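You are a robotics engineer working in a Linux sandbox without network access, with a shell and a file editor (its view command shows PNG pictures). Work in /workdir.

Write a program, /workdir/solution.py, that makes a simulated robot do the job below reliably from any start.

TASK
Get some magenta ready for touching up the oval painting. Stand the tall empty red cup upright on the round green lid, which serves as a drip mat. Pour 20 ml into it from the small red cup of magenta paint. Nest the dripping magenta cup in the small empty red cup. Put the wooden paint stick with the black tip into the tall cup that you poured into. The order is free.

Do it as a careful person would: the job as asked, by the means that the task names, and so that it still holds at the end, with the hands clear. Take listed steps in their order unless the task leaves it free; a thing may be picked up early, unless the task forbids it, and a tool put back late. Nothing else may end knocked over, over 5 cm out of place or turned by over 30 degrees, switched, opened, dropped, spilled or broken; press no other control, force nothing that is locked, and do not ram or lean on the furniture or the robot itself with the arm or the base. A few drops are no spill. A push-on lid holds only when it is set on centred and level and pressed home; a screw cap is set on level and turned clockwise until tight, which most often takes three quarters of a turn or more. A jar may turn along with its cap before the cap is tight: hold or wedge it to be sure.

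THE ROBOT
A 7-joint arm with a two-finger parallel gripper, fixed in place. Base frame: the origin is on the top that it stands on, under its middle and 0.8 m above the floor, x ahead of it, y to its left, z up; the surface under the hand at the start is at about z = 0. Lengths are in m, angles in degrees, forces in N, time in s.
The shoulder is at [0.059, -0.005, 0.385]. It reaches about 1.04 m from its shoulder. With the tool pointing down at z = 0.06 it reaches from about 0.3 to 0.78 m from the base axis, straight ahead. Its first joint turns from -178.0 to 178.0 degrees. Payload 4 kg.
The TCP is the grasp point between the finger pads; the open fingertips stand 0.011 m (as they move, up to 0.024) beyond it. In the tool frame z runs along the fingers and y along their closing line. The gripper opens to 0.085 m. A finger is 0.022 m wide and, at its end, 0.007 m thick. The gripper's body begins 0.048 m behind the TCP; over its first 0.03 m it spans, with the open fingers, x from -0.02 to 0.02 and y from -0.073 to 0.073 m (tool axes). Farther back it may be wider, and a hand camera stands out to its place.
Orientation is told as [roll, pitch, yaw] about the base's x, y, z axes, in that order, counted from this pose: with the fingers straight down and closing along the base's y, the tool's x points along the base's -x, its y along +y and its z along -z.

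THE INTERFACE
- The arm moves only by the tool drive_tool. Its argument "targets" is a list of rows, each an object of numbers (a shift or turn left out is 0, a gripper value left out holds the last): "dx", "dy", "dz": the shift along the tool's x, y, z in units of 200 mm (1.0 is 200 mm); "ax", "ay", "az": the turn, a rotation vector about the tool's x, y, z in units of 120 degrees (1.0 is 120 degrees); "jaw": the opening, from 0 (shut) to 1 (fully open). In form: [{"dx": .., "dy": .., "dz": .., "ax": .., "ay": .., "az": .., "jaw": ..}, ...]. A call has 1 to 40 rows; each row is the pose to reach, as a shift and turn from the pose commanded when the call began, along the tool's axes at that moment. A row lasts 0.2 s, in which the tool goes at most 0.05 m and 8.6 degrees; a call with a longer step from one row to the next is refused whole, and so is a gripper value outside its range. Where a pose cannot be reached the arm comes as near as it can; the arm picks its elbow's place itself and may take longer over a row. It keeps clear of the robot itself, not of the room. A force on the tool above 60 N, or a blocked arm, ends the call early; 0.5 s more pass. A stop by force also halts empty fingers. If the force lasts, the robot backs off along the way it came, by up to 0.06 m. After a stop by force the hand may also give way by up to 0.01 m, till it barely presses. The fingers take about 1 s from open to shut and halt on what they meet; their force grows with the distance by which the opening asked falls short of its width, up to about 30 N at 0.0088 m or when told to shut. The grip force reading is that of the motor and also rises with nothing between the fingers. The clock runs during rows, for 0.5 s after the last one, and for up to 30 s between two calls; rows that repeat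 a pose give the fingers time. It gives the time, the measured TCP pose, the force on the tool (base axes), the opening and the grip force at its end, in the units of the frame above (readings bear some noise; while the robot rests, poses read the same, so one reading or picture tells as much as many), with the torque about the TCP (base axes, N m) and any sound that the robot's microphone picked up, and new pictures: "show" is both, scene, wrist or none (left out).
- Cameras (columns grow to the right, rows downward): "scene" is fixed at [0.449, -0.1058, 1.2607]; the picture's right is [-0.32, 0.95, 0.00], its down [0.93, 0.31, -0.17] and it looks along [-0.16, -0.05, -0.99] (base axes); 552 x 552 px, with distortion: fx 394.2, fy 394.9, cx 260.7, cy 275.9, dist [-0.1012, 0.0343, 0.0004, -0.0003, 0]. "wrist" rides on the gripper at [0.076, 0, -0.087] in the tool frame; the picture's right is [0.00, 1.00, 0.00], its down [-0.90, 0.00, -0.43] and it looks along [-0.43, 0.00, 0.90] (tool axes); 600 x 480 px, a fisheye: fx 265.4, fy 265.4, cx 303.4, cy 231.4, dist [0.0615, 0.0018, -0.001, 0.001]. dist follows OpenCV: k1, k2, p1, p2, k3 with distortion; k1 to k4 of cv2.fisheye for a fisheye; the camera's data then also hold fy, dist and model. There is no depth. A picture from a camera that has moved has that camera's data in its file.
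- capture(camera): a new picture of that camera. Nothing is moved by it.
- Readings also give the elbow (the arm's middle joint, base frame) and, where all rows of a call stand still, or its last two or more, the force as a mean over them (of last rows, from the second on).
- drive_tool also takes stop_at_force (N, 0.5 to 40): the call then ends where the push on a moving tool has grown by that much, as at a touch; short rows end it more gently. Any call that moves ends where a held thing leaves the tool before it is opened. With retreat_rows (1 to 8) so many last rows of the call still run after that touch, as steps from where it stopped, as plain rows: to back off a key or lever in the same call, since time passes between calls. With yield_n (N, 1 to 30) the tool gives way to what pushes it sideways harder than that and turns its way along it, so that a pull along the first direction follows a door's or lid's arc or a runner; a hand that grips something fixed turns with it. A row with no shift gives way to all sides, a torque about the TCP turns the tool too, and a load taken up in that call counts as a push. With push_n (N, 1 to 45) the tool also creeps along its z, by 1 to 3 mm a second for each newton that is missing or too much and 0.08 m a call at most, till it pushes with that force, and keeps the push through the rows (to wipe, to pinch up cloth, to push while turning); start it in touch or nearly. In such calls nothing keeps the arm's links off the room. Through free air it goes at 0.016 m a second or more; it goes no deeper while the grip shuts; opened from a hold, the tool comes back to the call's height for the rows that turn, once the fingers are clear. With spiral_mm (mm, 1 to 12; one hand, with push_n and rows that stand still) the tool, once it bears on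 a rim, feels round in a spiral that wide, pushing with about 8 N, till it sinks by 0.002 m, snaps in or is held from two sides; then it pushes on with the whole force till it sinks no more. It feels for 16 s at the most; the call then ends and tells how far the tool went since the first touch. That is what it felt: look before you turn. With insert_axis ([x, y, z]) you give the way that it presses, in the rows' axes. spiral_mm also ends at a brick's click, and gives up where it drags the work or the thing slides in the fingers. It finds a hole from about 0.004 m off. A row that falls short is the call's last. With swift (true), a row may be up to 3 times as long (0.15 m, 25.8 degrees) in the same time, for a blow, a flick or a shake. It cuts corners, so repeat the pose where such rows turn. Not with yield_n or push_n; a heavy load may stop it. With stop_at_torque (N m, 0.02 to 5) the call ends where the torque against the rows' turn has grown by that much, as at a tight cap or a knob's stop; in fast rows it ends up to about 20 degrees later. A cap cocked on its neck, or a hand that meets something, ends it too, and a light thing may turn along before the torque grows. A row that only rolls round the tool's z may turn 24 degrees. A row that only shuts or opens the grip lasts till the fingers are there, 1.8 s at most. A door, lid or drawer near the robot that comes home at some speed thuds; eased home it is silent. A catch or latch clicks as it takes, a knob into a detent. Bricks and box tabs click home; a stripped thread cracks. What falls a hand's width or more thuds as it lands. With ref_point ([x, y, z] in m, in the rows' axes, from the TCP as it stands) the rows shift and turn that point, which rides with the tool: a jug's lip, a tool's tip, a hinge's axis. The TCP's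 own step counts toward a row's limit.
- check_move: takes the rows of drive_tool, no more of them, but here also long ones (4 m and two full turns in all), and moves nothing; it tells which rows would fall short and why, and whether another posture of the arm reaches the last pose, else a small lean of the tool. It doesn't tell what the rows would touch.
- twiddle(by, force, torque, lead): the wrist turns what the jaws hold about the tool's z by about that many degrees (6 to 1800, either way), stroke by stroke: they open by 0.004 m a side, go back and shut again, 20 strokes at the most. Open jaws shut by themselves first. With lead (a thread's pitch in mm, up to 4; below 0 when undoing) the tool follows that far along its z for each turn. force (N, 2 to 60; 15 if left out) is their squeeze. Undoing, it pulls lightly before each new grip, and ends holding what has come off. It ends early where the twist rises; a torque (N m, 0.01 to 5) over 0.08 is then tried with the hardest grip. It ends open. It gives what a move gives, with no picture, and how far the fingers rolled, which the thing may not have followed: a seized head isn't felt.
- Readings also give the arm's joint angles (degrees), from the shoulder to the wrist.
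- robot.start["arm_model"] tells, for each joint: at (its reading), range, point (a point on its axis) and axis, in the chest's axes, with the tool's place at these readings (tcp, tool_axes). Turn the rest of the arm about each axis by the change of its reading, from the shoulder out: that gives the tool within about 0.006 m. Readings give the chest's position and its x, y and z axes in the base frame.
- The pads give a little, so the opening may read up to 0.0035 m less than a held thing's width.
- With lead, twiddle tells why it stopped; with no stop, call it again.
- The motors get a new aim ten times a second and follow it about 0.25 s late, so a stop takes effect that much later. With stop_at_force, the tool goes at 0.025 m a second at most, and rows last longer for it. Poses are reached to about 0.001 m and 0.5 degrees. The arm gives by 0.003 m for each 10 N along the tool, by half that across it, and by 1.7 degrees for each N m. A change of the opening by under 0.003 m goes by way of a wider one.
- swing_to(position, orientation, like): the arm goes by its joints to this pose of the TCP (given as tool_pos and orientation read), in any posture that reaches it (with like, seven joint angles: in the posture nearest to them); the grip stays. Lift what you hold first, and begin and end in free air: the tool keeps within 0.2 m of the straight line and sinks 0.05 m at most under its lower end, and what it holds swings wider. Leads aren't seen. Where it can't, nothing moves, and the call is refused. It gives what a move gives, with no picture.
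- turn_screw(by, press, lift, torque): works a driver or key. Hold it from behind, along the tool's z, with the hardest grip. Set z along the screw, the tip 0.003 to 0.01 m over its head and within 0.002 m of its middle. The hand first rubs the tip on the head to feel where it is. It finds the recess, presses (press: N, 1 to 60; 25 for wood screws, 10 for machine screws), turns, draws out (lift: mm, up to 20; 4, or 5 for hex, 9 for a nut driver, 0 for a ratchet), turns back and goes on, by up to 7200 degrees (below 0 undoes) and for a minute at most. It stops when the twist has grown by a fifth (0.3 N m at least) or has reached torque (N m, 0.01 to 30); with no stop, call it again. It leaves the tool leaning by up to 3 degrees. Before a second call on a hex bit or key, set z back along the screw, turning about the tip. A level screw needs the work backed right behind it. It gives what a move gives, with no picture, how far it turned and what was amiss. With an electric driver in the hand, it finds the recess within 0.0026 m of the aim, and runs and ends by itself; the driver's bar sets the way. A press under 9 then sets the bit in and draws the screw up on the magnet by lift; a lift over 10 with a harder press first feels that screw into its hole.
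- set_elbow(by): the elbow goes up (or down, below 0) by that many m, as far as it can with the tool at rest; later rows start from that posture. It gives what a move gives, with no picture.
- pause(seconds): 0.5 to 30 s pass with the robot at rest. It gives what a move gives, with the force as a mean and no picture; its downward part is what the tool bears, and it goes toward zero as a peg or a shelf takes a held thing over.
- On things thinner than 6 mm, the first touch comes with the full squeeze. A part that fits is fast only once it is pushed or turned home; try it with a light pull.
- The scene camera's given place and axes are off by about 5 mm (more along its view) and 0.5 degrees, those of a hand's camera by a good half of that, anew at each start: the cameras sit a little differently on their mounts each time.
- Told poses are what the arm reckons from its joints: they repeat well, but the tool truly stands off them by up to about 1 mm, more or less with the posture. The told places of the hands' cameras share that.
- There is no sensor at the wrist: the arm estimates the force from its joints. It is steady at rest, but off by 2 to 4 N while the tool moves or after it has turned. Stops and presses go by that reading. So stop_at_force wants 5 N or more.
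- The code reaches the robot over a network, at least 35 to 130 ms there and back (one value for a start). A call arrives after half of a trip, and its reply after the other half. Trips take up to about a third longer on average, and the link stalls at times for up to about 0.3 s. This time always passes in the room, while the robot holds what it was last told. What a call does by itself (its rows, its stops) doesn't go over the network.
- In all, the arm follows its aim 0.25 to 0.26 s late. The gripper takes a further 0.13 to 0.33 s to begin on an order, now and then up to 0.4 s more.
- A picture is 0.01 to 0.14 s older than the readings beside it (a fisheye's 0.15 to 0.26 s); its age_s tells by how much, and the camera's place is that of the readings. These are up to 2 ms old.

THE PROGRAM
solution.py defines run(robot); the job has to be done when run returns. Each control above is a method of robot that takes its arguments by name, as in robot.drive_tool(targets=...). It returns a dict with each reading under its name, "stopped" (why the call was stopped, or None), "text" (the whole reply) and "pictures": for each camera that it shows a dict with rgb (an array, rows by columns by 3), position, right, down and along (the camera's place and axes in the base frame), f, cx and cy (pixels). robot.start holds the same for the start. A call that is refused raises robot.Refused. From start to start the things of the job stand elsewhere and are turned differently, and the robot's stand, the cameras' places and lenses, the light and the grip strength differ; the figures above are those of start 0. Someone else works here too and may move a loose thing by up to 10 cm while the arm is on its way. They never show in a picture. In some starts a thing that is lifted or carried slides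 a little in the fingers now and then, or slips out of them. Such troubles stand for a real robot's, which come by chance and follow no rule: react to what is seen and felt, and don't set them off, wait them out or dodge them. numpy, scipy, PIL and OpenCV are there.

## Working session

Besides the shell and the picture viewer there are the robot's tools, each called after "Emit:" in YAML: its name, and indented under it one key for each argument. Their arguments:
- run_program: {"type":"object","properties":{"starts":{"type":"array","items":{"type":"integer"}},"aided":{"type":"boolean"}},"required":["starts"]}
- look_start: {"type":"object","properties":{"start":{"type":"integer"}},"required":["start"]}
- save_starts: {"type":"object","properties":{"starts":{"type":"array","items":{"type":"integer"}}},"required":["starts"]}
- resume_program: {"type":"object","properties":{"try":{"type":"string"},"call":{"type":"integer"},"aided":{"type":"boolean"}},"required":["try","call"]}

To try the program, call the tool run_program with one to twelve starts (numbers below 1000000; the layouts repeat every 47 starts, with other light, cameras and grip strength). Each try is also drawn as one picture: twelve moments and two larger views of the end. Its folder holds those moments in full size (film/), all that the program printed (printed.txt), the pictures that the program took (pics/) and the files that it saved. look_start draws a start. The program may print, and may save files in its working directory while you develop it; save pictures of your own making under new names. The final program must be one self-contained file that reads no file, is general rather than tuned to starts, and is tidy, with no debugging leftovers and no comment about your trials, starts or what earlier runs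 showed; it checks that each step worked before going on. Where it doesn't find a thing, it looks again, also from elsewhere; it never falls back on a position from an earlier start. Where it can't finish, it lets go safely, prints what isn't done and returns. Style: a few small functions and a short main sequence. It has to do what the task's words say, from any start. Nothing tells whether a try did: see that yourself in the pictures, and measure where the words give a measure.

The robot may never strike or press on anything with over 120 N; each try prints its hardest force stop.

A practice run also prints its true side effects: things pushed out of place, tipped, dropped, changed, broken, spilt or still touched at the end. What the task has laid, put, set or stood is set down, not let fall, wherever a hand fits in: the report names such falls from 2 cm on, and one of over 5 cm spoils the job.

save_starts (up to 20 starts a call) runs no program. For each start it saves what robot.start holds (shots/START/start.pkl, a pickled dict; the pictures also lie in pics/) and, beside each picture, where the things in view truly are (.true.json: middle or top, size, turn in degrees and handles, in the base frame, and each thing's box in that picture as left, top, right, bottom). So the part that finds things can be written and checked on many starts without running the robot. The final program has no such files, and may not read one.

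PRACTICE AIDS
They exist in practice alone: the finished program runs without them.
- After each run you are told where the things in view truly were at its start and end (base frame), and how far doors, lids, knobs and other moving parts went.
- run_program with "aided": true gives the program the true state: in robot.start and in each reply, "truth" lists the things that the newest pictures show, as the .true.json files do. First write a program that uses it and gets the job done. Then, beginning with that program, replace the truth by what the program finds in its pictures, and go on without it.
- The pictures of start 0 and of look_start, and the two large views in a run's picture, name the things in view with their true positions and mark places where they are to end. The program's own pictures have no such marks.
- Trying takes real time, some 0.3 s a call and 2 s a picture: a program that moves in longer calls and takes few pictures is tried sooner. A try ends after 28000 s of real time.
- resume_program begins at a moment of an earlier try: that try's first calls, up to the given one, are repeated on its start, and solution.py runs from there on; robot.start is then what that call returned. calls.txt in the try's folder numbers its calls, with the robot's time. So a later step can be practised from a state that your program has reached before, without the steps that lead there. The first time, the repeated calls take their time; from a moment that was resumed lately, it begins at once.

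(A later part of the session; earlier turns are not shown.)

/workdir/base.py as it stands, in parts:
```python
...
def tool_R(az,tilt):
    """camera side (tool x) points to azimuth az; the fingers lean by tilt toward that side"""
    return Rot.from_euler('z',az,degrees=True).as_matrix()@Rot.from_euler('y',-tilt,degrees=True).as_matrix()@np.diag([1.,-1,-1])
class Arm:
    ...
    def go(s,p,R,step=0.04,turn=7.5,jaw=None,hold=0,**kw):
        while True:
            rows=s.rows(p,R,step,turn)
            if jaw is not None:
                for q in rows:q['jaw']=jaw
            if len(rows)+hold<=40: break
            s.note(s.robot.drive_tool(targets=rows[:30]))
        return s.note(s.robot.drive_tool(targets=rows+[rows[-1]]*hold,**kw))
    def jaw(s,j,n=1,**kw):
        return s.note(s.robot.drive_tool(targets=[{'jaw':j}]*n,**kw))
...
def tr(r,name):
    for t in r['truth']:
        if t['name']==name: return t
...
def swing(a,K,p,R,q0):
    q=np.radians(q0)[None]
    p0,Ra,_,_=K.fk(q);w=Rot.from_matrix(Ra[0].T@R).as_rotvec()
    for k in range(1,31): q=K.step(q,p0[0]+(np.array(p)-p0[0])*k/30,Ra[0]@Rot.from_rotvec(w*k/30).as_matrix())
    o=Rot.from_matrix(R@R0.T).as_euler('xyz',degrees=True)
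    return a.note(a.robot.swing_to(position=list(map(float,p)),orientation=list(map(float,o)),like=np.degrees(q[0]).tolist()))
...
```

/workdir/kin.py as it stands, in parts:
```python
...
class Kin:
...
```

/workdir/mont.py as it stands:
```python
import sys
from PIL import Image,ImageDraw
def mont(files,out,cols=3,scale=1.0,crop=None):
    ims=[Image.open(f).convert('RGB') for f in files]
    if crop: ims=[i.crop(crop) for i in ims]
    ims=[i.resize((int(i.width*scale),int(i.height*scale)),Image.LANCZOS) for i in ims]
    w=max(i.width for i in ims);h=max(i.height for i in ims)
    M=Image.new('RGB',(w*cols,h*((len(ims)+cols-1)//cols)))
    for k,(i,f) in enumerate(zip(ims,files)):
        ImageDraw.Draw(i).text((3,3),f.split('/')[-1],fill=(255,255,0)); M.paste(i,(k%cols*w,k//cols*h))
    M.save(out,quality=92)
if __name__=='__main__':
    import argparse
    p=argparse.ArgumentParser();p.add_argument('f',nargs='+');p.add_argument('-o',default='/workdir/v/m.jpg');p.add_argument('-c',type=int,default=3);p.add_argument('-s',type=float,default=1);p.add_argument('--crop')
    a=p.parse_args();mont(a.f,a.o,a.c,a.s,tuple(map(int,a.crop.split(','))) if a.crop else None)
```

Emit:
run_program:
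  starts: [9,25,32]
  aided: true

```text
start 9: the program ran to its end; ended at 125 s after 102 calls; force stops 0; side effects: cup mix broken; picture: runs/010_start9/film.png
truly, at the start (base frame, m): mixing cup middle [0.12, -0.488, 0.043], turned -16.0 degrees; tub lid middle [0.734, 0.009, 0.005], turned -146.0 degrees; cup of magenta paint middle [0.446, -0.406, 0.024], turned -32.0 degrees; spare paint cup middle [0.444, -0.225, 0.024], turned 49.0 degrees; paint stick middle [0.563, -0.004, 0.001], turned 142.0 degrees; oval painting middle [0.682, -0.273, 0.063], turned 165.0 degrees; cup of black paint middle [0.305, -0.185, 0.043], turned 180.0 degrees; cup of purple paint middle [0.32, -0.295, 0.024], turned 111.0 degrees; cup of yellow paint middle [0.325, -0.385, 0.024], turned 110.0 degrees; yoghurt pot middle [0.583, -0.473, 0.03], turned -37.0 degrees
truly, at the end (base frame, m): mixing cup middle [0.119, -0.487, 0.043], turned -19.0 degrees; tub lid middle [0.734, 0.009, 0.005], turned -146.0 degrees; cup of magenta paint middle [0.446, -0.406, 0.024], turned -32.0 degrees; spare paint cup middle [0.444, -0.225, 0.024], turned 49.0 degrees; paint stick middle [0.563, -0.004, 0.001], turned 142.0 degrees; medium pump middle [-0.01, -0.6, 0.196], slid to -0.0 (shut 0.0, open 0.013); kitchen roll middle [0.15, -0.685, 0.115], turned 180.0 degrees; medium jug middle [-0.01, -0.62, 0.082], turned 180.0 degrees; small spray bottle middle [-0.05, -0.33, 0.112], turned -90.0 degrees; small spray bottle trigger middle [-0.05, -0.299, 0.18], turned to -0.0 degrees (shut 0.0, open 20.0); sponge middle [0.31, -0.524, 0.016]; cup of yellow paint middle [0.325, -0.385, 0.024], turned 110.0 degrees; stick pot middle [0.31, -0.65, 0.049],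 turned 180.0 degrees; kitchen scale middle [0.13, -0.24, 0.009], turned 180.0 degrees; cup of purple paint middle [0.32, -0.295, 0.024], turned 111.0 degrees; dial middle [-0.04, -0.18, 0.048], turned to 0.0 degrees (shut 0.0, open 355.0)
truly, parts that move: medium pump slides from 0 (shut) to 13 (open) mm: -0 at the start, -0 to -0 on the way, -0 at the end; small spray bottle trigger turns from 0 (shut) to 20 (open) degrees: -0 at the start, -0 to -0 on the way, -0 at the end; dial turns from 0 (shut) to 355 (open) degrees: 0 at the start, 0 to 0 on the way, 0 at the end; kitchen scale tare button slides from 0 (shut) to 2 (open) mm: -0 at the start, -0 to -0 on the way, -0 at the end
0 0.09 {'name': 'mixing cup', 'centre': [0.12, -0.488, 0.043], 'size': [0.072, 0.068, 0.085], 'yaw': -16.0, 'tilt': 0, 'foot_top_z': [0.0, 0.085]}
0.072 (0.0724, 0.2, False) [0.2, 0.0, 0.1, 0.0] 0.0724 [0.0, 0.085] 0 False None
0.071 (0.0712, 0.1, False) [0.0, 0.1, 0.1, 0.1] 0.0712 [0.0, 0.085] 0 False None
0.07 (0.0704, 0.1, False) [0.0, 0.0, 0.0, 0.1] 0.0704 [0.0, 0.085] 0 False None
0.069 (0.0692, 0.0, False) [0.0, 0.0, 0.1, 0.0] 0.0692 [0.0, 0.085] 0 False None
0.068 (0.0684, 0.4, False) [0.3, 0.5, 0.0, 0.1] 0.0684 [0.005, 0.09] 0 False None
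0.067 (0.0676, 1.3, False) [0.4, 0.7, 0.6, 0.7] 0.0676 [0.013, 0.099] 0 False None
0.066 (0.0664, 0.1, False) [0.0, 0.0, 0.1, 0.1] 0.0664 [0.0, 0.085] 0 False None
0.065 (0.0652, 0.0, False) [0.1, 0.1, 0.0, 0.1] 0.0652 [0.0, 0.085] 0 False None
0.064 (0.0644, 0.9, False) [0.4, 0.8, 0.4, 0.0] 0.0644 [0.012, 0.097] 0 False None
0.063 (0.0632, 0.0, True) [0.1, 0.0, 0.0, 0.0] 0.0632 [0.0, 0.085] 0 False None
0.062 (0.062, 0.1, False) [0.1, 0.1, 0.1, 0.2] 0.062 [0.0, 0.085] 0 False None

start 25: the program ran to its end; ended at 123 s after 102 calls; force stops 0; side effects: none; picture: runs/010_start25/film.png
truly, at the start (base frame, m): mixing cup middle [0.101, -0.398, 0.043], turned 3.0 degrees; tub lid middle [0.721, -0.015, 0.005], turned -143.0 degrees; cup of magenta paint middle [0.441, -0.4, 0.024], turned 118.0 degrees; spare paint cup middle [0.466, -0.217, 0.024], turned -6.0 degrees; paint stick middle [0.362, -0.076, 0.001], turned 72.0 degrees; medium pump middle [-0.01, -0.6, 0.196], slid to -0.0 (shut 0.0, open 0.013); small spray bottle trigger middle [-0.05, -0.299, 0.18], turned to -0.0 degrees (shut 0.0, open 20.0); kitchen roll middle [0.15, -0.685, 0.115], turned 180.0 degrees; small spray bottle middle [-0.05, -0.33, 0.112], turned -90.0 degrees; cup of yellow paint middle [0.325, -0.385, 0.024], turned 110.0 degrees; sponge middle [0.31, -0.524, 0.016]; cup of purple paint middle [0.32, -0.295, 0.024], turned 111.0 degrees; kitchen scale middle [0.13, -0.24, 0.009], turned 180.0 degrees
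truly, at the end (base frame, m): mixing cup middle [0.101, -0.393, 0.043], turned 10.0 degrees; tub lid middle [0.721, -0.015, 0.005], turned -143.0 degrees; cup of magenta paint middle [0.441, -0.4, 0.024], turned 118.0 degrees; spare paint cup middle [0.466, -0.217, 0.024], turned -6.0 degrees; paint stick middle [0.362, -0.076, 0.001], turned 72.0 degrees; small spray bottle middle [-0.05, -0.33, 0.112], turned -90.0 degrees; kitchen scale middle [0.13, -0.24, 0.009], turned 180.0 degrees; medium pump middle [-0.01, -0.6, 0.196], slid to -0.0 (shut 0.0, open 0.013); medium jug middle [-0.01, -0.62, 0.082], turned 180.0 degrees; cup of yellow paint middle [0.325, -0.385, 0.024], turned 110.0 degrees; cup of purple paint middle [0.32, -0.295, 0.024], turned 111.0 degrees; dial middle [-0.04, -0.18, 0.048], turned to 0.0 degrees (shut 0.0, open 355.0); sponge middle [0.31, -0.524, 0.016]; kitchen scale tare button middle [0.075, -0.154, 0.019], slid to -0.0 (shut 0.0, open 0.002); kitchen roll middle [0.15, -0.685, 0.115], turned 180.0 degrees; kitchen timer middle [-0.04, -0.18, 0.017], turned -170.0 degrees
truly, parts that move: medium pump slides from 0 (shut) to 13 (open) mm: -0 at the start, -0 to -0 on the way, -0 at the end; small spray bottle trigger turns from 0 (shut) to 20 (open) degrees: -0 at the start, -0 to -0 on the way, -0 at the end; dial turns from 0 (shut) to 355 (open) degrees: 0 at the start, 0 to 0 on the way, 0 at the end; kitchen scale tare button slides from 0 (shut) to 2 (open) mm: -0 at the start, -0 to -0 on the way, -0 at the end
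0 0.07 {'name': 'mixing cup', 'centre': [0.101, -0.398, 0.043], 'size': [0.072, 0.068, 0.085], 'yaw': 3.0, 'tilt': 0, 'foot_top_z': [0.0, 0.085]}
0.072 (0.0724, 0.1, False) [0.1, 0.1, 0.0, 0.1] 0.0724 [0.0, 0.085] 0 False None
0.071 (0.0711, 0.0, False) [0.0, 0.0, 0.0, 0.0] 0.0711 [0.002, 0.088] 0 False None
0.07 (0.0707, 0.8, False) [0.6, 1.1, 0.6, 1.4] 0.0707 [0.011, 0.097] 0 False None
0.069 (0.07, 1.1, False) [1.1, 1.3, 1.3, 1.1] 0.07 [0.011, 0.097] 0 False None
0.068 (0.0693, 1.7, False) [2.2, 1.5, 1.4, 1.6] 0.0693 [0.012, 0.098] 0 False None
0.067 (0.0689, 2.4, False) [3.0, 2.8, 2.9, 3.0] 0.0683 [0.012, 0.097] 0 False None
0.066 (0.0679, 3.6, False) [3.2, 2.9, 3.5, 3.3] 0.0679 [0.012, 0.097] 0 False None
0.065 (0.0675, 4.6, False) [4.8, 5.4, 5.5, 4.4] 0.0672 [0.01, 0.096] 1 False None
0.064 (0.0668, 6.5, False) [6.6, 6.9, 6.3, 6.3] 0.0668 [0.009, 0.095] 0 False None
0.063 (0.0665, 7.8, False) [7.8, 8.0, 8.0, 7.9] 0.0661 [0.009, 0.095] 0 False None
0.062 (0.0661, 9.1, False) [9.4, 8.8, 9.3, 9.5] 0.0655 [0.008, 0.094] 0 False None

start 32: the program ran to its end; ended at 137 s after 111 calls; force stops 0; side effects: cup mix broken; picture: runs/010_start32/film.png
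truly, at the start (base frame, m): mixing cup middle [0.146, -0.536, 0.043], turned -161.0 degrees; tub lid middle [0.762, 0.012, 0.005], turned -2.0 degrees; cup of magenta paint middle [0.419, -0.329, 0.024], turned 118.0 degrees; spare paint cup middle [0.264, -0.096, 0.024], turned -2.0 degrees; paint stick middle [0.492, 0.106, 0.001], turned 116.0 degrees; cup of black paint middle [0.305, -0.185, 0.043], turned 180.0 degrees; oval painting middle [0.682, -0.273, 0.063], turned 165.0 degrees; cup of purple paint middle [0.32, -0.295, 0.024], turned 111.0 degrees
truly, at the end (base frame, m): mixing cup middle [0.146, -0.545, 0.043], turned -162.0 degrees; tub lid middle [0.762, 0.012, 0.005], turned -2.0 degrees; cup of magenta paint middle [0.419, -0.329, 0.024], turned 118.0 degrees; spare paint cup middle [0.264, -0.096, 0.024], turned -2.0 degrees; paint stick middle [0.492, 0.106, 0.001], turned 116.0 degrees; kitchen roll middle [0.15, -0.685, 0.115], turned 180.0 degrees; medium pump middle [-0.01, -0.6, 0.196], slid to -0.0 (shut 0.0, open 0.013); medium jug middle [-0.01, -0.62, 0.082], turned 180.0 degrees; sponge middle [0.31, -0.524, 0.016]; stick pot middle [0.31, -0.65, 0.049], turned 180.0 degrees; cup of yellow paint middle [0.325, -0.385, 0.024], turned 110.0 degrees; small spray bottle middle [-0.05, -0.33, 0.112], turned -90.0 degrees; small spray bottle trigger middle [-0.05, -0.299, 0.18], turned to -0.0 degrees (shut 0.0, open 20.0); cup of purple paint middle [0.32, -0.295, 0.024], turned 111.0 degrees; kitchen scale middle [0.13, -0.24, 0.009], turned 180.0 degrees; stir stick middle [0.453, -0.68, 0.001], turned 180.0 degrees
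truly, parts that move: medium pump slides from 0 (shut) to 13 (open) mm: -0 at the start, -0 to -0 on the way, -0 at the end; small spray bottle trigger turns from 0 (shut) to 20 (open) degrees: -0 at the start, -0 to -0 on the way, -0 at the end
60 0.045 {'name': 'mixing cup', 'centre': [0.146, -0.536, 0.043], 'size': [0.072, 0.068, 0.085], 'yaw': -161.0, 'tilt': 0, 'foot_top_z': [0.0, 0.085]}
0.068 (0.0684, 0.1, False) [0.1, 0.0, 0.1, 0.0] 0.0684 [0.0, 0.085] 0 False None
0.0665 (0.0665, 0.1, False) [0.1, 0.1, 0.2, 0.0] 0.0665 [0.0, 0.085] 0 False None
0.065 (0.0653, 0.1, False) [0.0, 0.0, 0.1, 0.1] 0.0653 [0.0, 0.086] 1 False None
0.0635 (0.0631, 0.1, False) [0.0, 0.1, 0.0, 0.0] 0.0631 [0.008, 0.094] 1 False None
0.062 (0.0624, 0.8, False) [1.0, 1.0, 0.2, 0.5] 0.0624 [0.011, 0.097] 1 False None
0.0605 (0.0612, 1.5, False) [2.1, 1.7, 1.8, 2.9] 0.0612 [0.012, 0.097] 0 False None
0.059 (0.0604, 2.8, False) [3.6, 3.4, 3.5, 3.7] 0.06 [0.01, 0.096] 0 False None
0.0575 (0.0571, 7.3, False) [7.1, 7.4, 6.8, 7.3] 0.0571 [0.009, 0.096] 1 False None
0.056 (0.0571, 6.9, False) [6.6, 7.1, 6.8, 6.4] 0.0571 [0.011, 0.097] 1 False None
0.0545 (0.0559, 8.1, False) [8.3, 7.7, 7.4, 7.7] 0.0559 [0.009, 0.095] 1 False None
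0.053 (0.0559, 7.7, True) [13.0, 0.0, 0.1, 0.1] 0.0532 [0.0, 0.085] 0 False None
0.0515 (0.052, 0.1, False) [0.0, 0.0, 0.0, 0.2] 0.052 [0.004, 0.092] 1 False None
```

```bash
cd /workdir; f(){ ls runs/010_start$1/pics/*wrist.png | sed -n "$2"; }; python3 mont.py $(f 9 '6p;8p;13p') $(f 25 '4p;8p;12p') $(f 32 '6p;11p;14p') -c 3 -s 1.3 --crop 100,160,500,460
```

```text
(no output)
```

View /workdir/v/m.jpg

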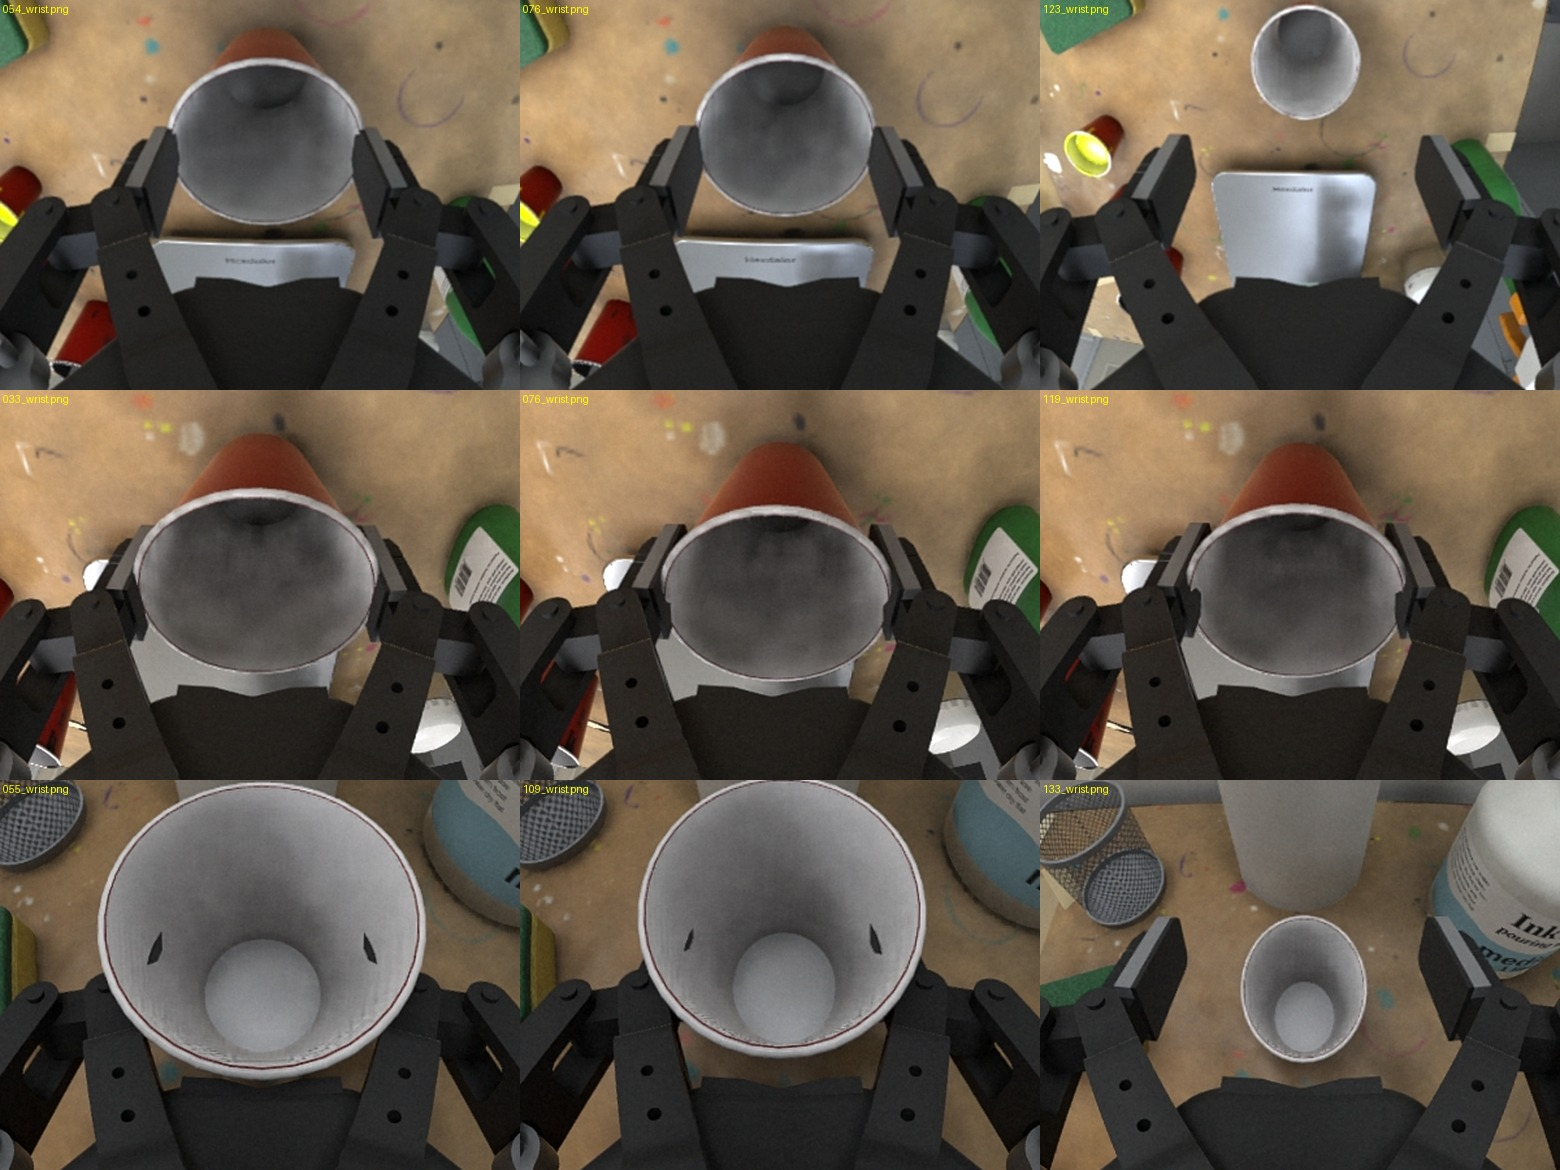

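Emit:
save_starts:
  starts: [56,103,150,197,244,291]

```text
shots/56: start.pkl, pics/000_scene.true.json, pics/000_wrist.true.json
shots/103: start.pkl, pics/000_scene.true.json, pics/000_wrist.true.json
shots/150: start.pkl, pics/000_scene.true.json, pics/000_wrist.true.json
shots/197: start.pkl, pics/000_scene.true.json, pics/000_wrist.true.json
shots/244: start.pkl, pics/000_scene.true.json, pics/000_wrist.true.json
shots/291: start.pkl, pics/000_scene.true.json, pics/000_wrist.true.json
```

```bash
cd /workdir; FS=$(python3 -c "
import pickle
print([pickle.load(open(f'shots/{s}/start.pkl','rb'))['pictures']['scene']['f'] for s in (56,103,150,197,244,291)])"); echo $FS
cat > probe6.py <<E
FS=$FS
E
cat >> probe6.py <<'E'
def run(robot):
    a=Arm(robot);K=Kin(robot.start);rng=np.random.default_rng(1)
    k=FS.index(robot.start['pictures']['scene']['f'])
    tilt,dep,zc,w0=[(0,.015,.085,.068),(0,.022,.085,.068),(30,.016,.085,.068),(50,.014,.085,.068),(58,.004,.05,.0625),(0,.005,.085,.068)][k]
    print(tilt,dep,zc)
    tall=np.array(tr(robot.start,'mixing cup')['centre'])*[1,1,0]
    swing(a,K,tall+Z*.33,tool_R(-95,min(tilt,20)),[-80,20,0,100,0,40,0])
    R=tool_R(-95,tilt);a.go(tall+Z*(zc+.07)-R[:,2]*.03,R,show='wrist')
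    for w in w0-np.arange(6)*.001:
        out=[]
        for i in range(4):
            tall=np.array(tr(a.r,'mixing cup')['centre'])*[1,1,0]
            R=tool_R(-95+rng.uniform(-18,18),tilt);g=tall+Z*zc+R[:,2]*dep+R[:,1]*rng.uniform(-.0015,.0015)
            a.go(g,R,hold=1)
            r=a.jaw(w/.085);c='crack' in r['text'];f=r['gripper_force']
            r=a.go(g+Z*.012,R,hold=1);t=tr(r,'mixing cup');c|='crack' in r['text']
            out.append(f"{r['finger_gap']*1e3:.1f} {f:.1f}/{r['gripper_force']:.1f}N z{t['foot_top_z'][0]*1e3:.0f} t{t['tilt']}"+(' CRACK' if c else ''))
            a.go(g+Z*.001,R);a.jaw(1)
        print(round(w,4),' | '.join(out))
    a.go(g+Z*.1,R,show='wrist',hold=2)
E
cat base.py kin.py probe6.py > solution.py
```

```text
[432.2, 415.4, 407.8, 481.2, 406.7, 505.5]
```

Emit:
run_program:
  starts: [56,103,150,197,244,291]
  aided: true

```text
start 56: the program ran to its end; ended at 141 s after 123 calls; force stops 0; side effects: none; picture: runs/012_start56/film.png
truly, at the start (base frame, m): mixing cup middle [0.12, -0.488, 0.043], turned -16.0 degrees; tub lid middle [0.734, 0.009, 0.005], turned -146.0 degrees; cup of magenta paint middle [0.446, -0.406, 0.024], turned -32.0 degrees; spare paint cup middle [0.444, -0.225, 0.024], turned 49.0 degrees; paint stick middle [0.563, -0.004, 0.001], turned 142.0 degrees; cup of black paint middle [0.305, -0.185, 0.043], turned 180.0 degrees; cup of purple paint middle [0.32, -0.295, 0.024], turned 111.0 degrees; oval painting middle [0.682, -0.273, 0.063], turned 165.0 degrees; cup of yellow paint middle [0.325, -0.385, 0.024], turned 110.0 degrees
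truly, at the end (base frame, m): mixing cup middle [0.11, -0.481, 0.043], turned -20.0 degrees; tub lid middle [0.734, 0.009, 0.005], turned -146.0 degrees; cup of magenta paint middle [0.446, -0.406, 0.024], turned -32.0 degrees; spare paint cup middle [0.444, -0.225, 0.024], turned 49.0 degrees; paint stick middle [0.563, -0.004, 0.001], turned 142.0 degrees; medium pump middle [-0.01, -0.6, 0.196], slid to -0.0 (shut 0.0, open 0.013); medium jug middle [-0.01, -0.62, 0.082], turned 180.0 degrees; kitchen roll middle [0.15, -0.685, 0.115], turned 180.0 degrees; small spray bottle middle [-0.05, -0.33, 0.112], turned -90.0 degrees; small spray bottle trigger middle [-0.05, -0.299, 0.18], turned to -0.0 degrees (shut 0.0, open 20.0); sponge middle [0.31, -0.524, 0.016]; cup of yellow paint middle [0.325, -0.385, 0.024], turned 110.0 degrees; kitchen scale middle [0.13, -0.24, 0.009], turned 180.0 degrees; stick pot middle [0.31, -0.65, 0.049], turned 180.0 degrees; cup of purple paint middle [0.32, -0.295, 0.024], turned 111.0 degrees; dial middle [-0.04, -0.18, 0.048], turned to 0.0 degrees (shut 0.0, open 355.0)
truly, parts that move: medium pump slides from 0 (shut) to 13 (open) mm: -0 at the start, -0 to -0 on the way, -0 at the end; small spray bottle trigger turns from 0 (shut) to 20 (open) degrees: -0 at the start, -0 to -0 on the way, -0 at the end; dial turns from 0 (shut) to 355 (open) degrees: 0 at the start, 0 to 0 on the way, 0 at the end; kitchen scale tare button slides from 0 (shut) to 2 (open) mm: -0 at the start, -0 to -0 on the way, -0 at the end
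0 0.015 0.085
0.068 68.7 1.2/0.8N z11 t0 | 69.2 2.9/2.3N z11 t1 | 68.7 2.4/2.8N z11 t0 | 68.7 1.4/0.6N z11 t0
0.067 68.0 1.4/1.2N z11 t0 | 67.6 0.7/1.0N z12 t0 | 68.5 3.4/2.8N z10 t0 | 68.5 3.5/3.0N z11 t0
0.066 67.6 5.6/5.6N z10 t0 | 67.6 5.1/4.7N z10 t0 | 66.8 1.7/1.6N z11 t1 | 67.6 3.0/3.0N z11 t0
0.065 66.8 5.4/5.1N z9 t0 | 66.8 4.7/3.6N z9 t0 | 67.2 6.6/5.5N z9 t1 | 66.8 4.5/3.5N z10 t0
0.064 65.2 3.5/3.4N z9 t0 | 65.2 3.0/3.2N z12 t0 | 66.4 6.8/6.1N z10 t0 | 65.7 4.2/4.2N z11 t1
0.063 64.4 3.5/4.2N z9 t1 | 64.4 3.7/4.1N z10 t0 | 65.2 6.5/6.5N z9 t1 | 64.4 3.7/3.6N z9 t1

start 103: the program ran to its end; ended at 147 s after 123 calls; force stops 0; side effects: none; picture: runs/012_start103/film.png
truly, at the start (base frame, m): mixing cup middle [0.12, -0.488, 0.043], turned -16.0 degrees; tub lid middle [0.734, 0.009, 0.005], turned -146.0 degrees; cup of magenta paint middle [0.446, -0.406, 0.024], turned -32.0 degrees; spare paint cup middle [0.444, -0.225, 0.024], turned 49.0 degrees; paint stick middle [0.563, -0.004, 0.001], turned 142.0 degrees; medium pump middle [-0.01, -0.6, 0.196], slid to -0.0 (shut 0.0, open 0.013); small spray bottle middle [-0.05, -0.33, 0.112], turned -90.0 degrees; kitchen roll middle [0.15, -0.685, 0.115], turned 180.0 degrees; medium jug middle [-0.01, -0.62, 0.082], turned 180.0 degrees; kitchen scale middle [0.13, -0.24, 0.009], turned 180.0 degrees; sponge middle [0.31, -0.524, 0.016]; cup of yellow paint middle [0.325, -0.385, 0.024], turned 110.0 degrees
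truly, at the end (base frame, m): mixing cup middle [0.121, -0.488, 0.043], turned -20.0 degrees; tub lid middle [0.734, 0.009, 0.005], turned -146.0 degrees; cup of magenta paint middle [0.446, -0.406, 0.024], turned -32.0 degrees; spare paint cup middle [0.444, -0.225, 0.024], turned 49.0 degrees; paint stick middle [0.563, -0.004, 0.001], turned 142.0 degrees; medium pump middle [-0.01, -0.6, 0.196], slid to -0.0 (shut 0.0, open 0.013); kitchen roll middle [0.15, -0.685, 0.115], turned 180.0 degrees; medium jug middle [-0.01, -0.62, 0.082], turned 180.0 degrees; small spray bottle middle [-0.05, -0.33, 0.112], turned -90.0 degrees; sponge middle [0.31, -0.524, 0.016]; cup of yellow paint middle [0.325, -0.385, 0.024], turned 110.0 degrees; stick pot middle [0.31, -0.65, 0.049], turned 180.0 degrees; kitchen scale middle [0.13, -0.24, 0.009], turned 180.0 degrees; cup of purple paint middle [0.32, -0.295, 0.024], turned 111.0 degrees; dial middle [-0.04, -0.18, 0.048], turned to 0.0 degrees (shut 0.0, open 355.0); kitchen scale tare button middle [0.075, -0.154, 0.019], slid to -0.0 (shut 0.0, open 0.002)
truly, parts that move: medium pump slides from 0 (shut) to 13 (open) mm: -0 at the start, -0 to -0 on the way, -0 at the end; dial turns from 0 (shut) to 355 (open) degrees: 0 at the start, 0 to 0 on the way, 0 at the end; kitchen scale tare button slides from 0 (shut) to 2 (open) mm: -0 at the start, -0 to -0 on the way, -0 at the end
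0 0.022 0.085
0.068 68.5 1.3/0.7N z11 t0 | 69.1 2.5/2.3N z10 t0 | 68.8 1.7/1.8N z10 t0 | 68.8 0.9/0.7N z11 t0
0.067 67.5 0.7/0.9N z12 t0 | 67.5 0.7/0.8N z13 t0 | 68.5 2.3/2.2N z11 t0 | 68.5 2.7/2.0N z12 t0
0.066 67.8 5.0/3.7N z9 t0 | 67.8 4.5/4.1N z10 t1 | 66.9 1.4/2.2N z0 t0 | 67.2 2.6/2.2N z11 t0
0.065 66.6 3.2/3.3N z10 t0 | 66.6 3.6/3.1N z11 t0 | 66.9 5.1/4.2N z11 t0 | 66.6 2.6/2.4N z11 t0
0.064 65.3 2.8/2.5N z11 t0 | 65.3 3.3/2.7N z10 t0 | 66.6 6.4/5.3N z10 t0 | 65.9 4.3/3.8N z10 t0
0.063 64.3 3.2/2.3N z10 t0 | 64.6 3.3/4.4N z10 t0 | 65.6 6.9/6.5N z8 t0 | 64.6 4.6/4.0N z11 t0

start 150: the program ran to its end; ended at 141 s after 123 calls; force stops 0; side effects: none; picture: runs/012_start150/film.png
truly, at the start (base frame, m): mixing cup middle [0.12, -0.488, 0.043], turned -16.0 degrees; tub lid middle [0.734, 0.009, 0.005], turned -146.0 degrees; cup of magenta paint middle [0.446, -0.406, 0.024], turned -32.0 degrees; spare paint cup middle [0.444, -0.225, 0.024], turned 49.0 degrees; paint stick middle [0.563, -0.004, 0.001], turned 142.0 degrees; oval painting middle [0.682, -0.273, 0.063], turned 165.0 degrees; cup of black paint middle [0.305, -0.185, 0.043], turned 180.0 degrees; cup of purple paint middle [0.32, -0.295, 0.024], turned 111.0 degrees
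truly, at the end (base frame, m): mixing cup middle [0.126, -0.514, 0.043], turned -18.0 degrees; tub lid middle [0.734, 0.009, 0.005], turned -146.0 degrees; cup of magenta paint middle [0.446, -0.406, 0.024], turned -32.0 degrees; spare paint cup middle [0.444, -0.225, 0.024], turned 49.0 degrees; paint stick middle [0.563, -0.004, 0.001], turned 142.0 degrees; medium pump middle [-0.01, -0.6, 0.196], slid to -0.0 (shut 0.0, open 0.013); kitchen roll middle [0.15, -0.685, 0.115], turned 180.0 degrees; medium jug middle [-0.01, -0.62, 0.082], turned 180.0 degrees; sponge middle [0.31, -0.524, 0.016]; small spray bottle middle [-0.05, -0.33, 0.112], turned -90.0 degrees; stick pot middle [0.31, -0.65, 0.049], turned 180.0 degrees; cup of yellow paint middle [0.325, -0.385, 0.024], turned 110.0 degrees; kitchen scale middle [0.13, -0.24, 0.009], turned 180.0 degrees; cup of purple paint middle [0.32, -0.295, 0.024], turned 111.0 degrees; dial middle [-0.04, -0.18, 0.048], turned to 0.0 degrees (shut 0.0, open 355.0); kitchen scale tare button middle [0.075, -0.154, 0.019], slid to -0.0 (shut 0.0, open 0.002)
truly, parts that move: medium pump slides from 0 (shut) to 13 (open) mm: -0 at the start, -0 to -0 on the way, -0 at the end; small spray bottle trigger turns from 0 (shut) to 20 (open) degrees: -0 at the start, -0 to -0 on the way, -0 at the end; dial turns from 0 (shut) to 355 (open) degrees: 0 at the start, 0 to 0 on the way, 0 at the end; kitchen scale tare button slides from 0 (shut) to 2 (open) mm: -0 at the start, -0 to -0 on the way, -0 at the end
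30 0.016 0.085
0.068 68.6 0.8/1.3N z12 t0 | 69.0 2.5/2.0N z10 t0 | 69.0 1.9/1.4N z11 t1 | 68.3 1.6/1.1N z10 t0
0.067 67.9 1.9/1.5N z11 t1 | 67.5 0.2/0.5N z11 t0 | 68.6 3.4/2.9N z10 t0 | 68.6 2.9/3.0N z11 t1
0.066 68.3 4.1/4.0N z11 t1 | 68.3 4.2/3.4N z9 t0 | 66.7 1.2/0.8N z11 t0 | 67.9 3.4/2.5N z11 t0
0.065 67.1 4.0/3.5N z11 t0 | 67.1 3.8/3.7N z10 t0 | 67.5 4.9/4.8N z10 t0 | 67.1 3.8/4.0N z10 t0
0.064 65.9 3.4/2.9N z11 t1 | 65.5 3.7/3.1N z11 t0 | 67.1 6.4/6.2N z10 t0 | 66.3 4.6/4.9N z10 t0
0.063 64.7 4.2/4.3N z10 t0 | 65.1 4.0/3.9N z10 t1 | 66.3 6.6/6.4N z10 t1 | 65.1 4.3/5.0N z6 t15

start 197: the program ran to its end; ended at 154 s after 123 calls; force stops 0; side effects: none; picture: runs/012_start197/film.png
truly, at the start (base frame, m): mixing cup middle [0.12, -0.488, 0.043], turned -16.0 degrees; tub lid middle [0.734, 0.009, 0.005], turned -146.0 degrees; cup of magenta paint middle [0.446, -0.406, 0.024], turned -32.0 degrees; spare paint cup middle [0.444, -0.225, 0.024], turned 49.0 degrees; paint stick middle [0.563, -0.004, 0.001], turned 142.0 degrees; yoghurt pot middle [0.672, -0.208, 0.03], turned 80.0 degrees; oval painting middle [0.682, -0.273, 0.063], turned 165.0 degrees; cup of black paint middle [0.305, -0.185, 0.043], turned 180.0 degrees
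truly, at the end (base frame, m): mixing cup middle [0.09, -0.502, 0.043], turned -23.0 degrees; tub lid middle [0.734, 0.009, 0.005], turned -146.0 degrees; cup of magenta paint middle [0.446, -0.406, 0.024], turned -32.0 degrees; spare paint cup middle [0.444, -0.225, 0.024], turned 49.0 degrees; paint stick middle [0.563, -0.004, 0.001], turned 142.0 degrees; medium pump middle [-0.01, -0.6, 0.196], slid to -0.0 (shut 0.0, open 0.013); medium jug middle [-0.01, -0.62, 0.082], turned 180.0 degrees; kitchen roll middle [0.15, -0.685, 0.115], turned 180.0 degrees; small spray bottle middle [-0.05, -0.33, 0.112], turned -90.0 degrees; sponge middle [0.31, -0.524, 0.016]; stick pot middle [0.31, -0.65, 0.049], turned 180.0 degrees; cup of yellow paint middle [0.325, -0.385, 0.024], turned 110.0 degrees; kitchen scale middle [0.13, -0.24, 0.009], turned 180.0 degrees; cup of purple paint middle [0.32, -0.295, 0.024], turned 111.0 degrees; dial middle [-0.04, -0.18, 0.048], turned to 0.0 degrees (shut 0.0, open 355.0); kitchen timer middle [-0.04, -0.18, 0.017], turned -170.0 degrees
truly, parts that move: medium pump slides from 0 (shut) to 13 (open) mm: -0 at the start, -0 to -0 on the way, -0 at the end; dial turns from 0 (shut) to 355 (open) degrees: 0 at the start, 0 to 0 on the way, 0 at the end; kitchen scale tare button slides from 0 (shut) to 2 (open) mm: -0 at the start, -0 to -0 on the way, -0 at the end
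50 0.014 0.085
0.068 68.8 0.7/0.7N z12 t0 | 69.6 2.3/2.0N z12 t0 | 69.2 1.6/1.1N z12 t1 | 68.8 2.0/1.4N z11 t0
0.067 67.6 0.8/0.4N z11 t1 | 68.4 1.9/1.0N z11 t0 | 68.4 2.1/2.3N z11 t0 | 68.4 2.2/1.9N z10 t1
0.066 68.4 3.9/3.6N z10 t1 | 68.4 4.0/3.6N z10 t1 | 68.0 2.1/2.2N z10 t0 | 67.2 2.2/1.1N z12 t0
0.065 68.0 4.9/5.4N z11 t0 | 66.8 2.4/1.9N z11 t0 | 67.6 4.8/4.0N z10 t0 | 66.4 3.1/2.0N z12 t0
0.064 66.4 4.4/3.5N z11 t1 | 66.0 4.1/3.5N z10 t1 | 67.2 6.7/6.2N z9 t1 | 66.0 3.6/2.6N z10 t0
0.063 66.0 5.5/4.9N z10 t0 | 65.6 5.5/5.0N z10 t1 | 66.8 6.9/6.3N z9 t0 | 64.8 3.9/3.8N z12 t0

start 244: the program ran to its end; ended at 156 s after 123 calls; force stops 0; side effects: cup mix broken; picture: runs/012_start244/film.png
truly, at the start (base frame, m): mixing cup middle [0.12, -0.488, 0.043], turned -16.0 degrees; tub lid middle [0.734, 0.009, 0.005], turned -146.0 degrees; cup of magenta paint middle [0.446, -0.406, 0.024], turned -32.0 degrees; spare paint cup middle [0.444, -0.225, 0.024], turned 49.0 degrees; paint stick middle [0.563, -0.004, 0.001], turned 142.0 degrees; cup of yellow paint middle [0.325, -0.385, 0.024], turned 110.0 degrees; small spray bottle trigger middle [-0.05, -0.299, 0.18], turned to -0.0 degrees (shut 0.0, open 20.0); cup of purple paint middle [0.32, -0.295, 0.024], turned 111.0 degrees; medium pump middle [-0.01, -0.6, 0.196], slid to -0.0 (shut 0.0, open 0.013); cup of black paint middle [0.305, -0.185, 0.043], turned -180.0 degrees; sponge middle [0.311, -0.524, 0.016]; kitchen roll middle [0.15, -0.685, 0.115], turned -180.0 degrees; kitchen scale middle [0.13, -0.24, 0.009], turned 180.0 degrees; small spray bottle middle [-0.05, -0.33, 0.112], turned -90.0 degrees
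truly, at the end (base frame, m): mixing cup middle [0.116, -0.59, 0.043], turned -29.0 degrees; tub lid middle [0.734, 0.009, 0.005], turned -146.0 degrees; cup of magenta paint middle [0.446, -0.406, 0.024], turned -32.0 degrees; spare paint cup middle [0.444, -0.225, 0.024], turned 49.0 degrees; paint stick middle [0.563, -0.004, 0.001], turned 142.0 degrees; kitchen roll middle [0.15, -0.685, 0.115], turned -180.0 degrees; medium pump middle [-0.01, -0.6, 0.196], slid to -0.0 (shut 0.0, open 0.013); medium jug middle [-0.01, -0.62, 0.082], turned -180.0 degrees; stick pot middle [0.31, -0.65, 0.049], turned 180.0 degrees; sponge middle [0.311, -0.524, 0.016]; small spray bottle middle [-0.05, -0.33, 0.112], turned -90.0 degrees; cup of yellow paint middle [0.325, -0.385, 0.024], turned 110.0 degrees; kitchen scale middle [0.13, -0.24, 0.009], turned 180.0 degrees; cup of purple paint middle [0.32, -0.295, 0.024], turned 111.0 degrees; stir stick middle [0.453, -0.68, 0.001], turned 180.0 degrees; stir stick middle [0.489, -0.676, 0.001], turned 175.0 degrees
truly, parts that move: small spray bottle trigger turns from 0 (shut) to 20 (open) degrees: -0 at the start, -0 to -0 on the way, -0 at the end; medium pump slides from 0 (shut) to 13 (open) mm: -0 at the start, -0 to -0 on the way, -0 at the end; dial turns from 0 (shut) to 355 (open) degrees: 0 at the start, 0 to 0 on the way, 0 at the end
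58 0.004 0.05
0.0625 63.2 3.9/2.6N z3 t0 | 63.2 0.2/0.1N z14 t1 | 63.2 0.7/0.5N z12 t1 | 63.2 2.8/2.5N z3 t0
0.0615 63.2 3.7/3.3N z7 t1 | 62.9 3.6/3.2N z13 t1 | 62.1 0.2/0.1N z0 t1 CRACK | 62.1 0.2/0.5N z0 t0
0.0605 61.2 0.1/0.3N z3 t0 | 61.2 0.0/0.2N z4 t1 | 61.2 0.5/0.2N z12 t0 | 61.2 0.1/0.5N z1 t0
0.0595 60.0 0.1/0.0N z0 t0 | 60.0 0.1/0.4N z7 t1 | 60.0 0.0/0.0N z0 t0 | 60.0 0.1/0.5N z5 t0
0.0585 59.2 0.1/0.3N z11 t1 | 58.3 1.2/0.5N z11 t1 | 58.3 0.1/0.3N z5 t1 | 58.3 0.1/0.1N z9 t1
0.0575 58.0 1.8/1.3N z12 t0 | 58.0 1.5/1.4N z11 t0 | 58.0 2.1/1.6N z2 t0 | 57.7 0.8/0.6N z10 t1

start 291: the program ran to its end; ended at 139 s after 123 calls; force stops 0; side effects: none; picture: runs/012_start291/film.png
truly, at the start (base frame, m): mixing cup middle [0.12, -0.488, 0.043], turned -16.0 degrees; tub lid middle [0.734, 0.009, 0.005], turned -146.0 degrees; cup of magenta paint middle [0.446, -0.406, 0.024], turned -32.0 degrees; spare paint cup middle [0.444, -0.225, 0.024], turned 49.0 degrees; paint stick middle [0.563, -0.004, 0.001], turned 142.0 degrees; cup of purple paint middle [0.32, -0.295, 0.024], turned 111.0 degrees; oval painting middle [0.682, -0.273, 0.063], turned 165.0 degrees; cup of black paint middle [0.305, -0.185, 0.043], turned 180.0 degrees; cup of yellow paint middle [0.325, -0.385, 0.024], turned 110.0 degrees; yoghurt pot middle [0.583, -0.473, 0.03], turned -37.0 degrees
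truly, at the end (base frame, m): mixing cup middle [0.127, -0.49, 0.043], turned -21.0 degrees; tub lid middle [0.734, 0.009, 0.005], turned -146.0 degrees; cup of magenta paint middle [0.446, -0.406, 0.024], turned -32.0 degrees; spare paint cup middle [0.444, -0.225, 0.024], turned 49.0 degrees; paint stick middle [0.563, -0.004, 0.001], turned 142.0 degrees; medium pump middle [-0.01, -0.6, 0.196], slid to -0.0 (shut 0.0, open 0.013); kitchen roll middle [0.15, -0.685, 0.115], turned 180.0 degrees; medium jug middle [-0.01, -0.62, 0.082], turned 180.0 degrees; sponge middle [0.31, -0.524, 0.016]; small spray bottle middle [-0.05, -0.33, 0.112], turned -90.0 degrees; small spray bottle trigger middle [-0.05, -0.299, 0.18], turned to -0.0 degrees (shut 0.0, open 20.0); cup of yellow paint middle [0.325, -0.385, 0.024], turned 110.0 degrees; stick pot middle [0.31, -0.65, 0.049], turned 180.0 degrees; kitchen scale middle [0.13, -0.24, 0.009], turned 180.0 degrees; cup of purple paint middle [0.32, -0.295, 0.024], turned 111.0 degrees; kitchen scale tare button middle [0.075, -0.154, 0.019], slid to -0.0 (shut 0.0, open 0.002)
truly, parts that move: medium pump slides from 0 (shut) to 13 (open) mm: -0 at the start, -0 to -0 on the way, -0 at the end; small spray bottle trigger turns from 0 (shut) to 20 (open) degrees: -0 at the start, -0 to -0 on the way, -0 at the end; dial turns from 0 (shut) to 355 (open) degrees: 0 at the start, 0 to 0 on the way, 0 at the end; kitchen scale tare button slides from 0 (shut) to 2 (open) mm: -0 at the start, -0 to -0 on the way, -0 at the end
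0 0.005 0.085
0.068 68.7 1.2/1.2N z13 t0 | 69.6 2.7/2.6N z11 t0 | 69.2 2.8/2.2N z10 t0 | 68.5 0.8/0.9N z11 t0
0.067 68.0 2.1/1.5N z11 t0 | 67.6 1.4/1.4N z12 t1 | 68.7 3.0/3.3N z11 t1 | 68.7 3.0/3.1N z10 t1
0.066 68.5 4.1/3.7N z10 t0 | 68.5 4.0/3.7N z10 t1 | 66.8 1.3/1.2N z12 t0 | 68.0 4.0/3.6N z11 t0
0.065 67.2 4.6/4.3N z11 t0 | 66.8 3.6/4.0N z10 t0 | 68.0 5.9/5.6N z9 t0 | 66.8 4.2/3.7N z11 t0
0.064 65.7 3.6/3.3N z11 t0 | 65.9 3.2/3.7N z9 t1 | 67.2 6.4/5.9N z9 t0 | 65.9 4.7/3.7N z9 t0
0.063 65.2 4.1/4.3N z10 t1 | 64.8 4.0/4.1N z11 t1 | 65.9 6.5/5.9N z9 t1 | 65.2 4.0/4.1N z10 t1
```

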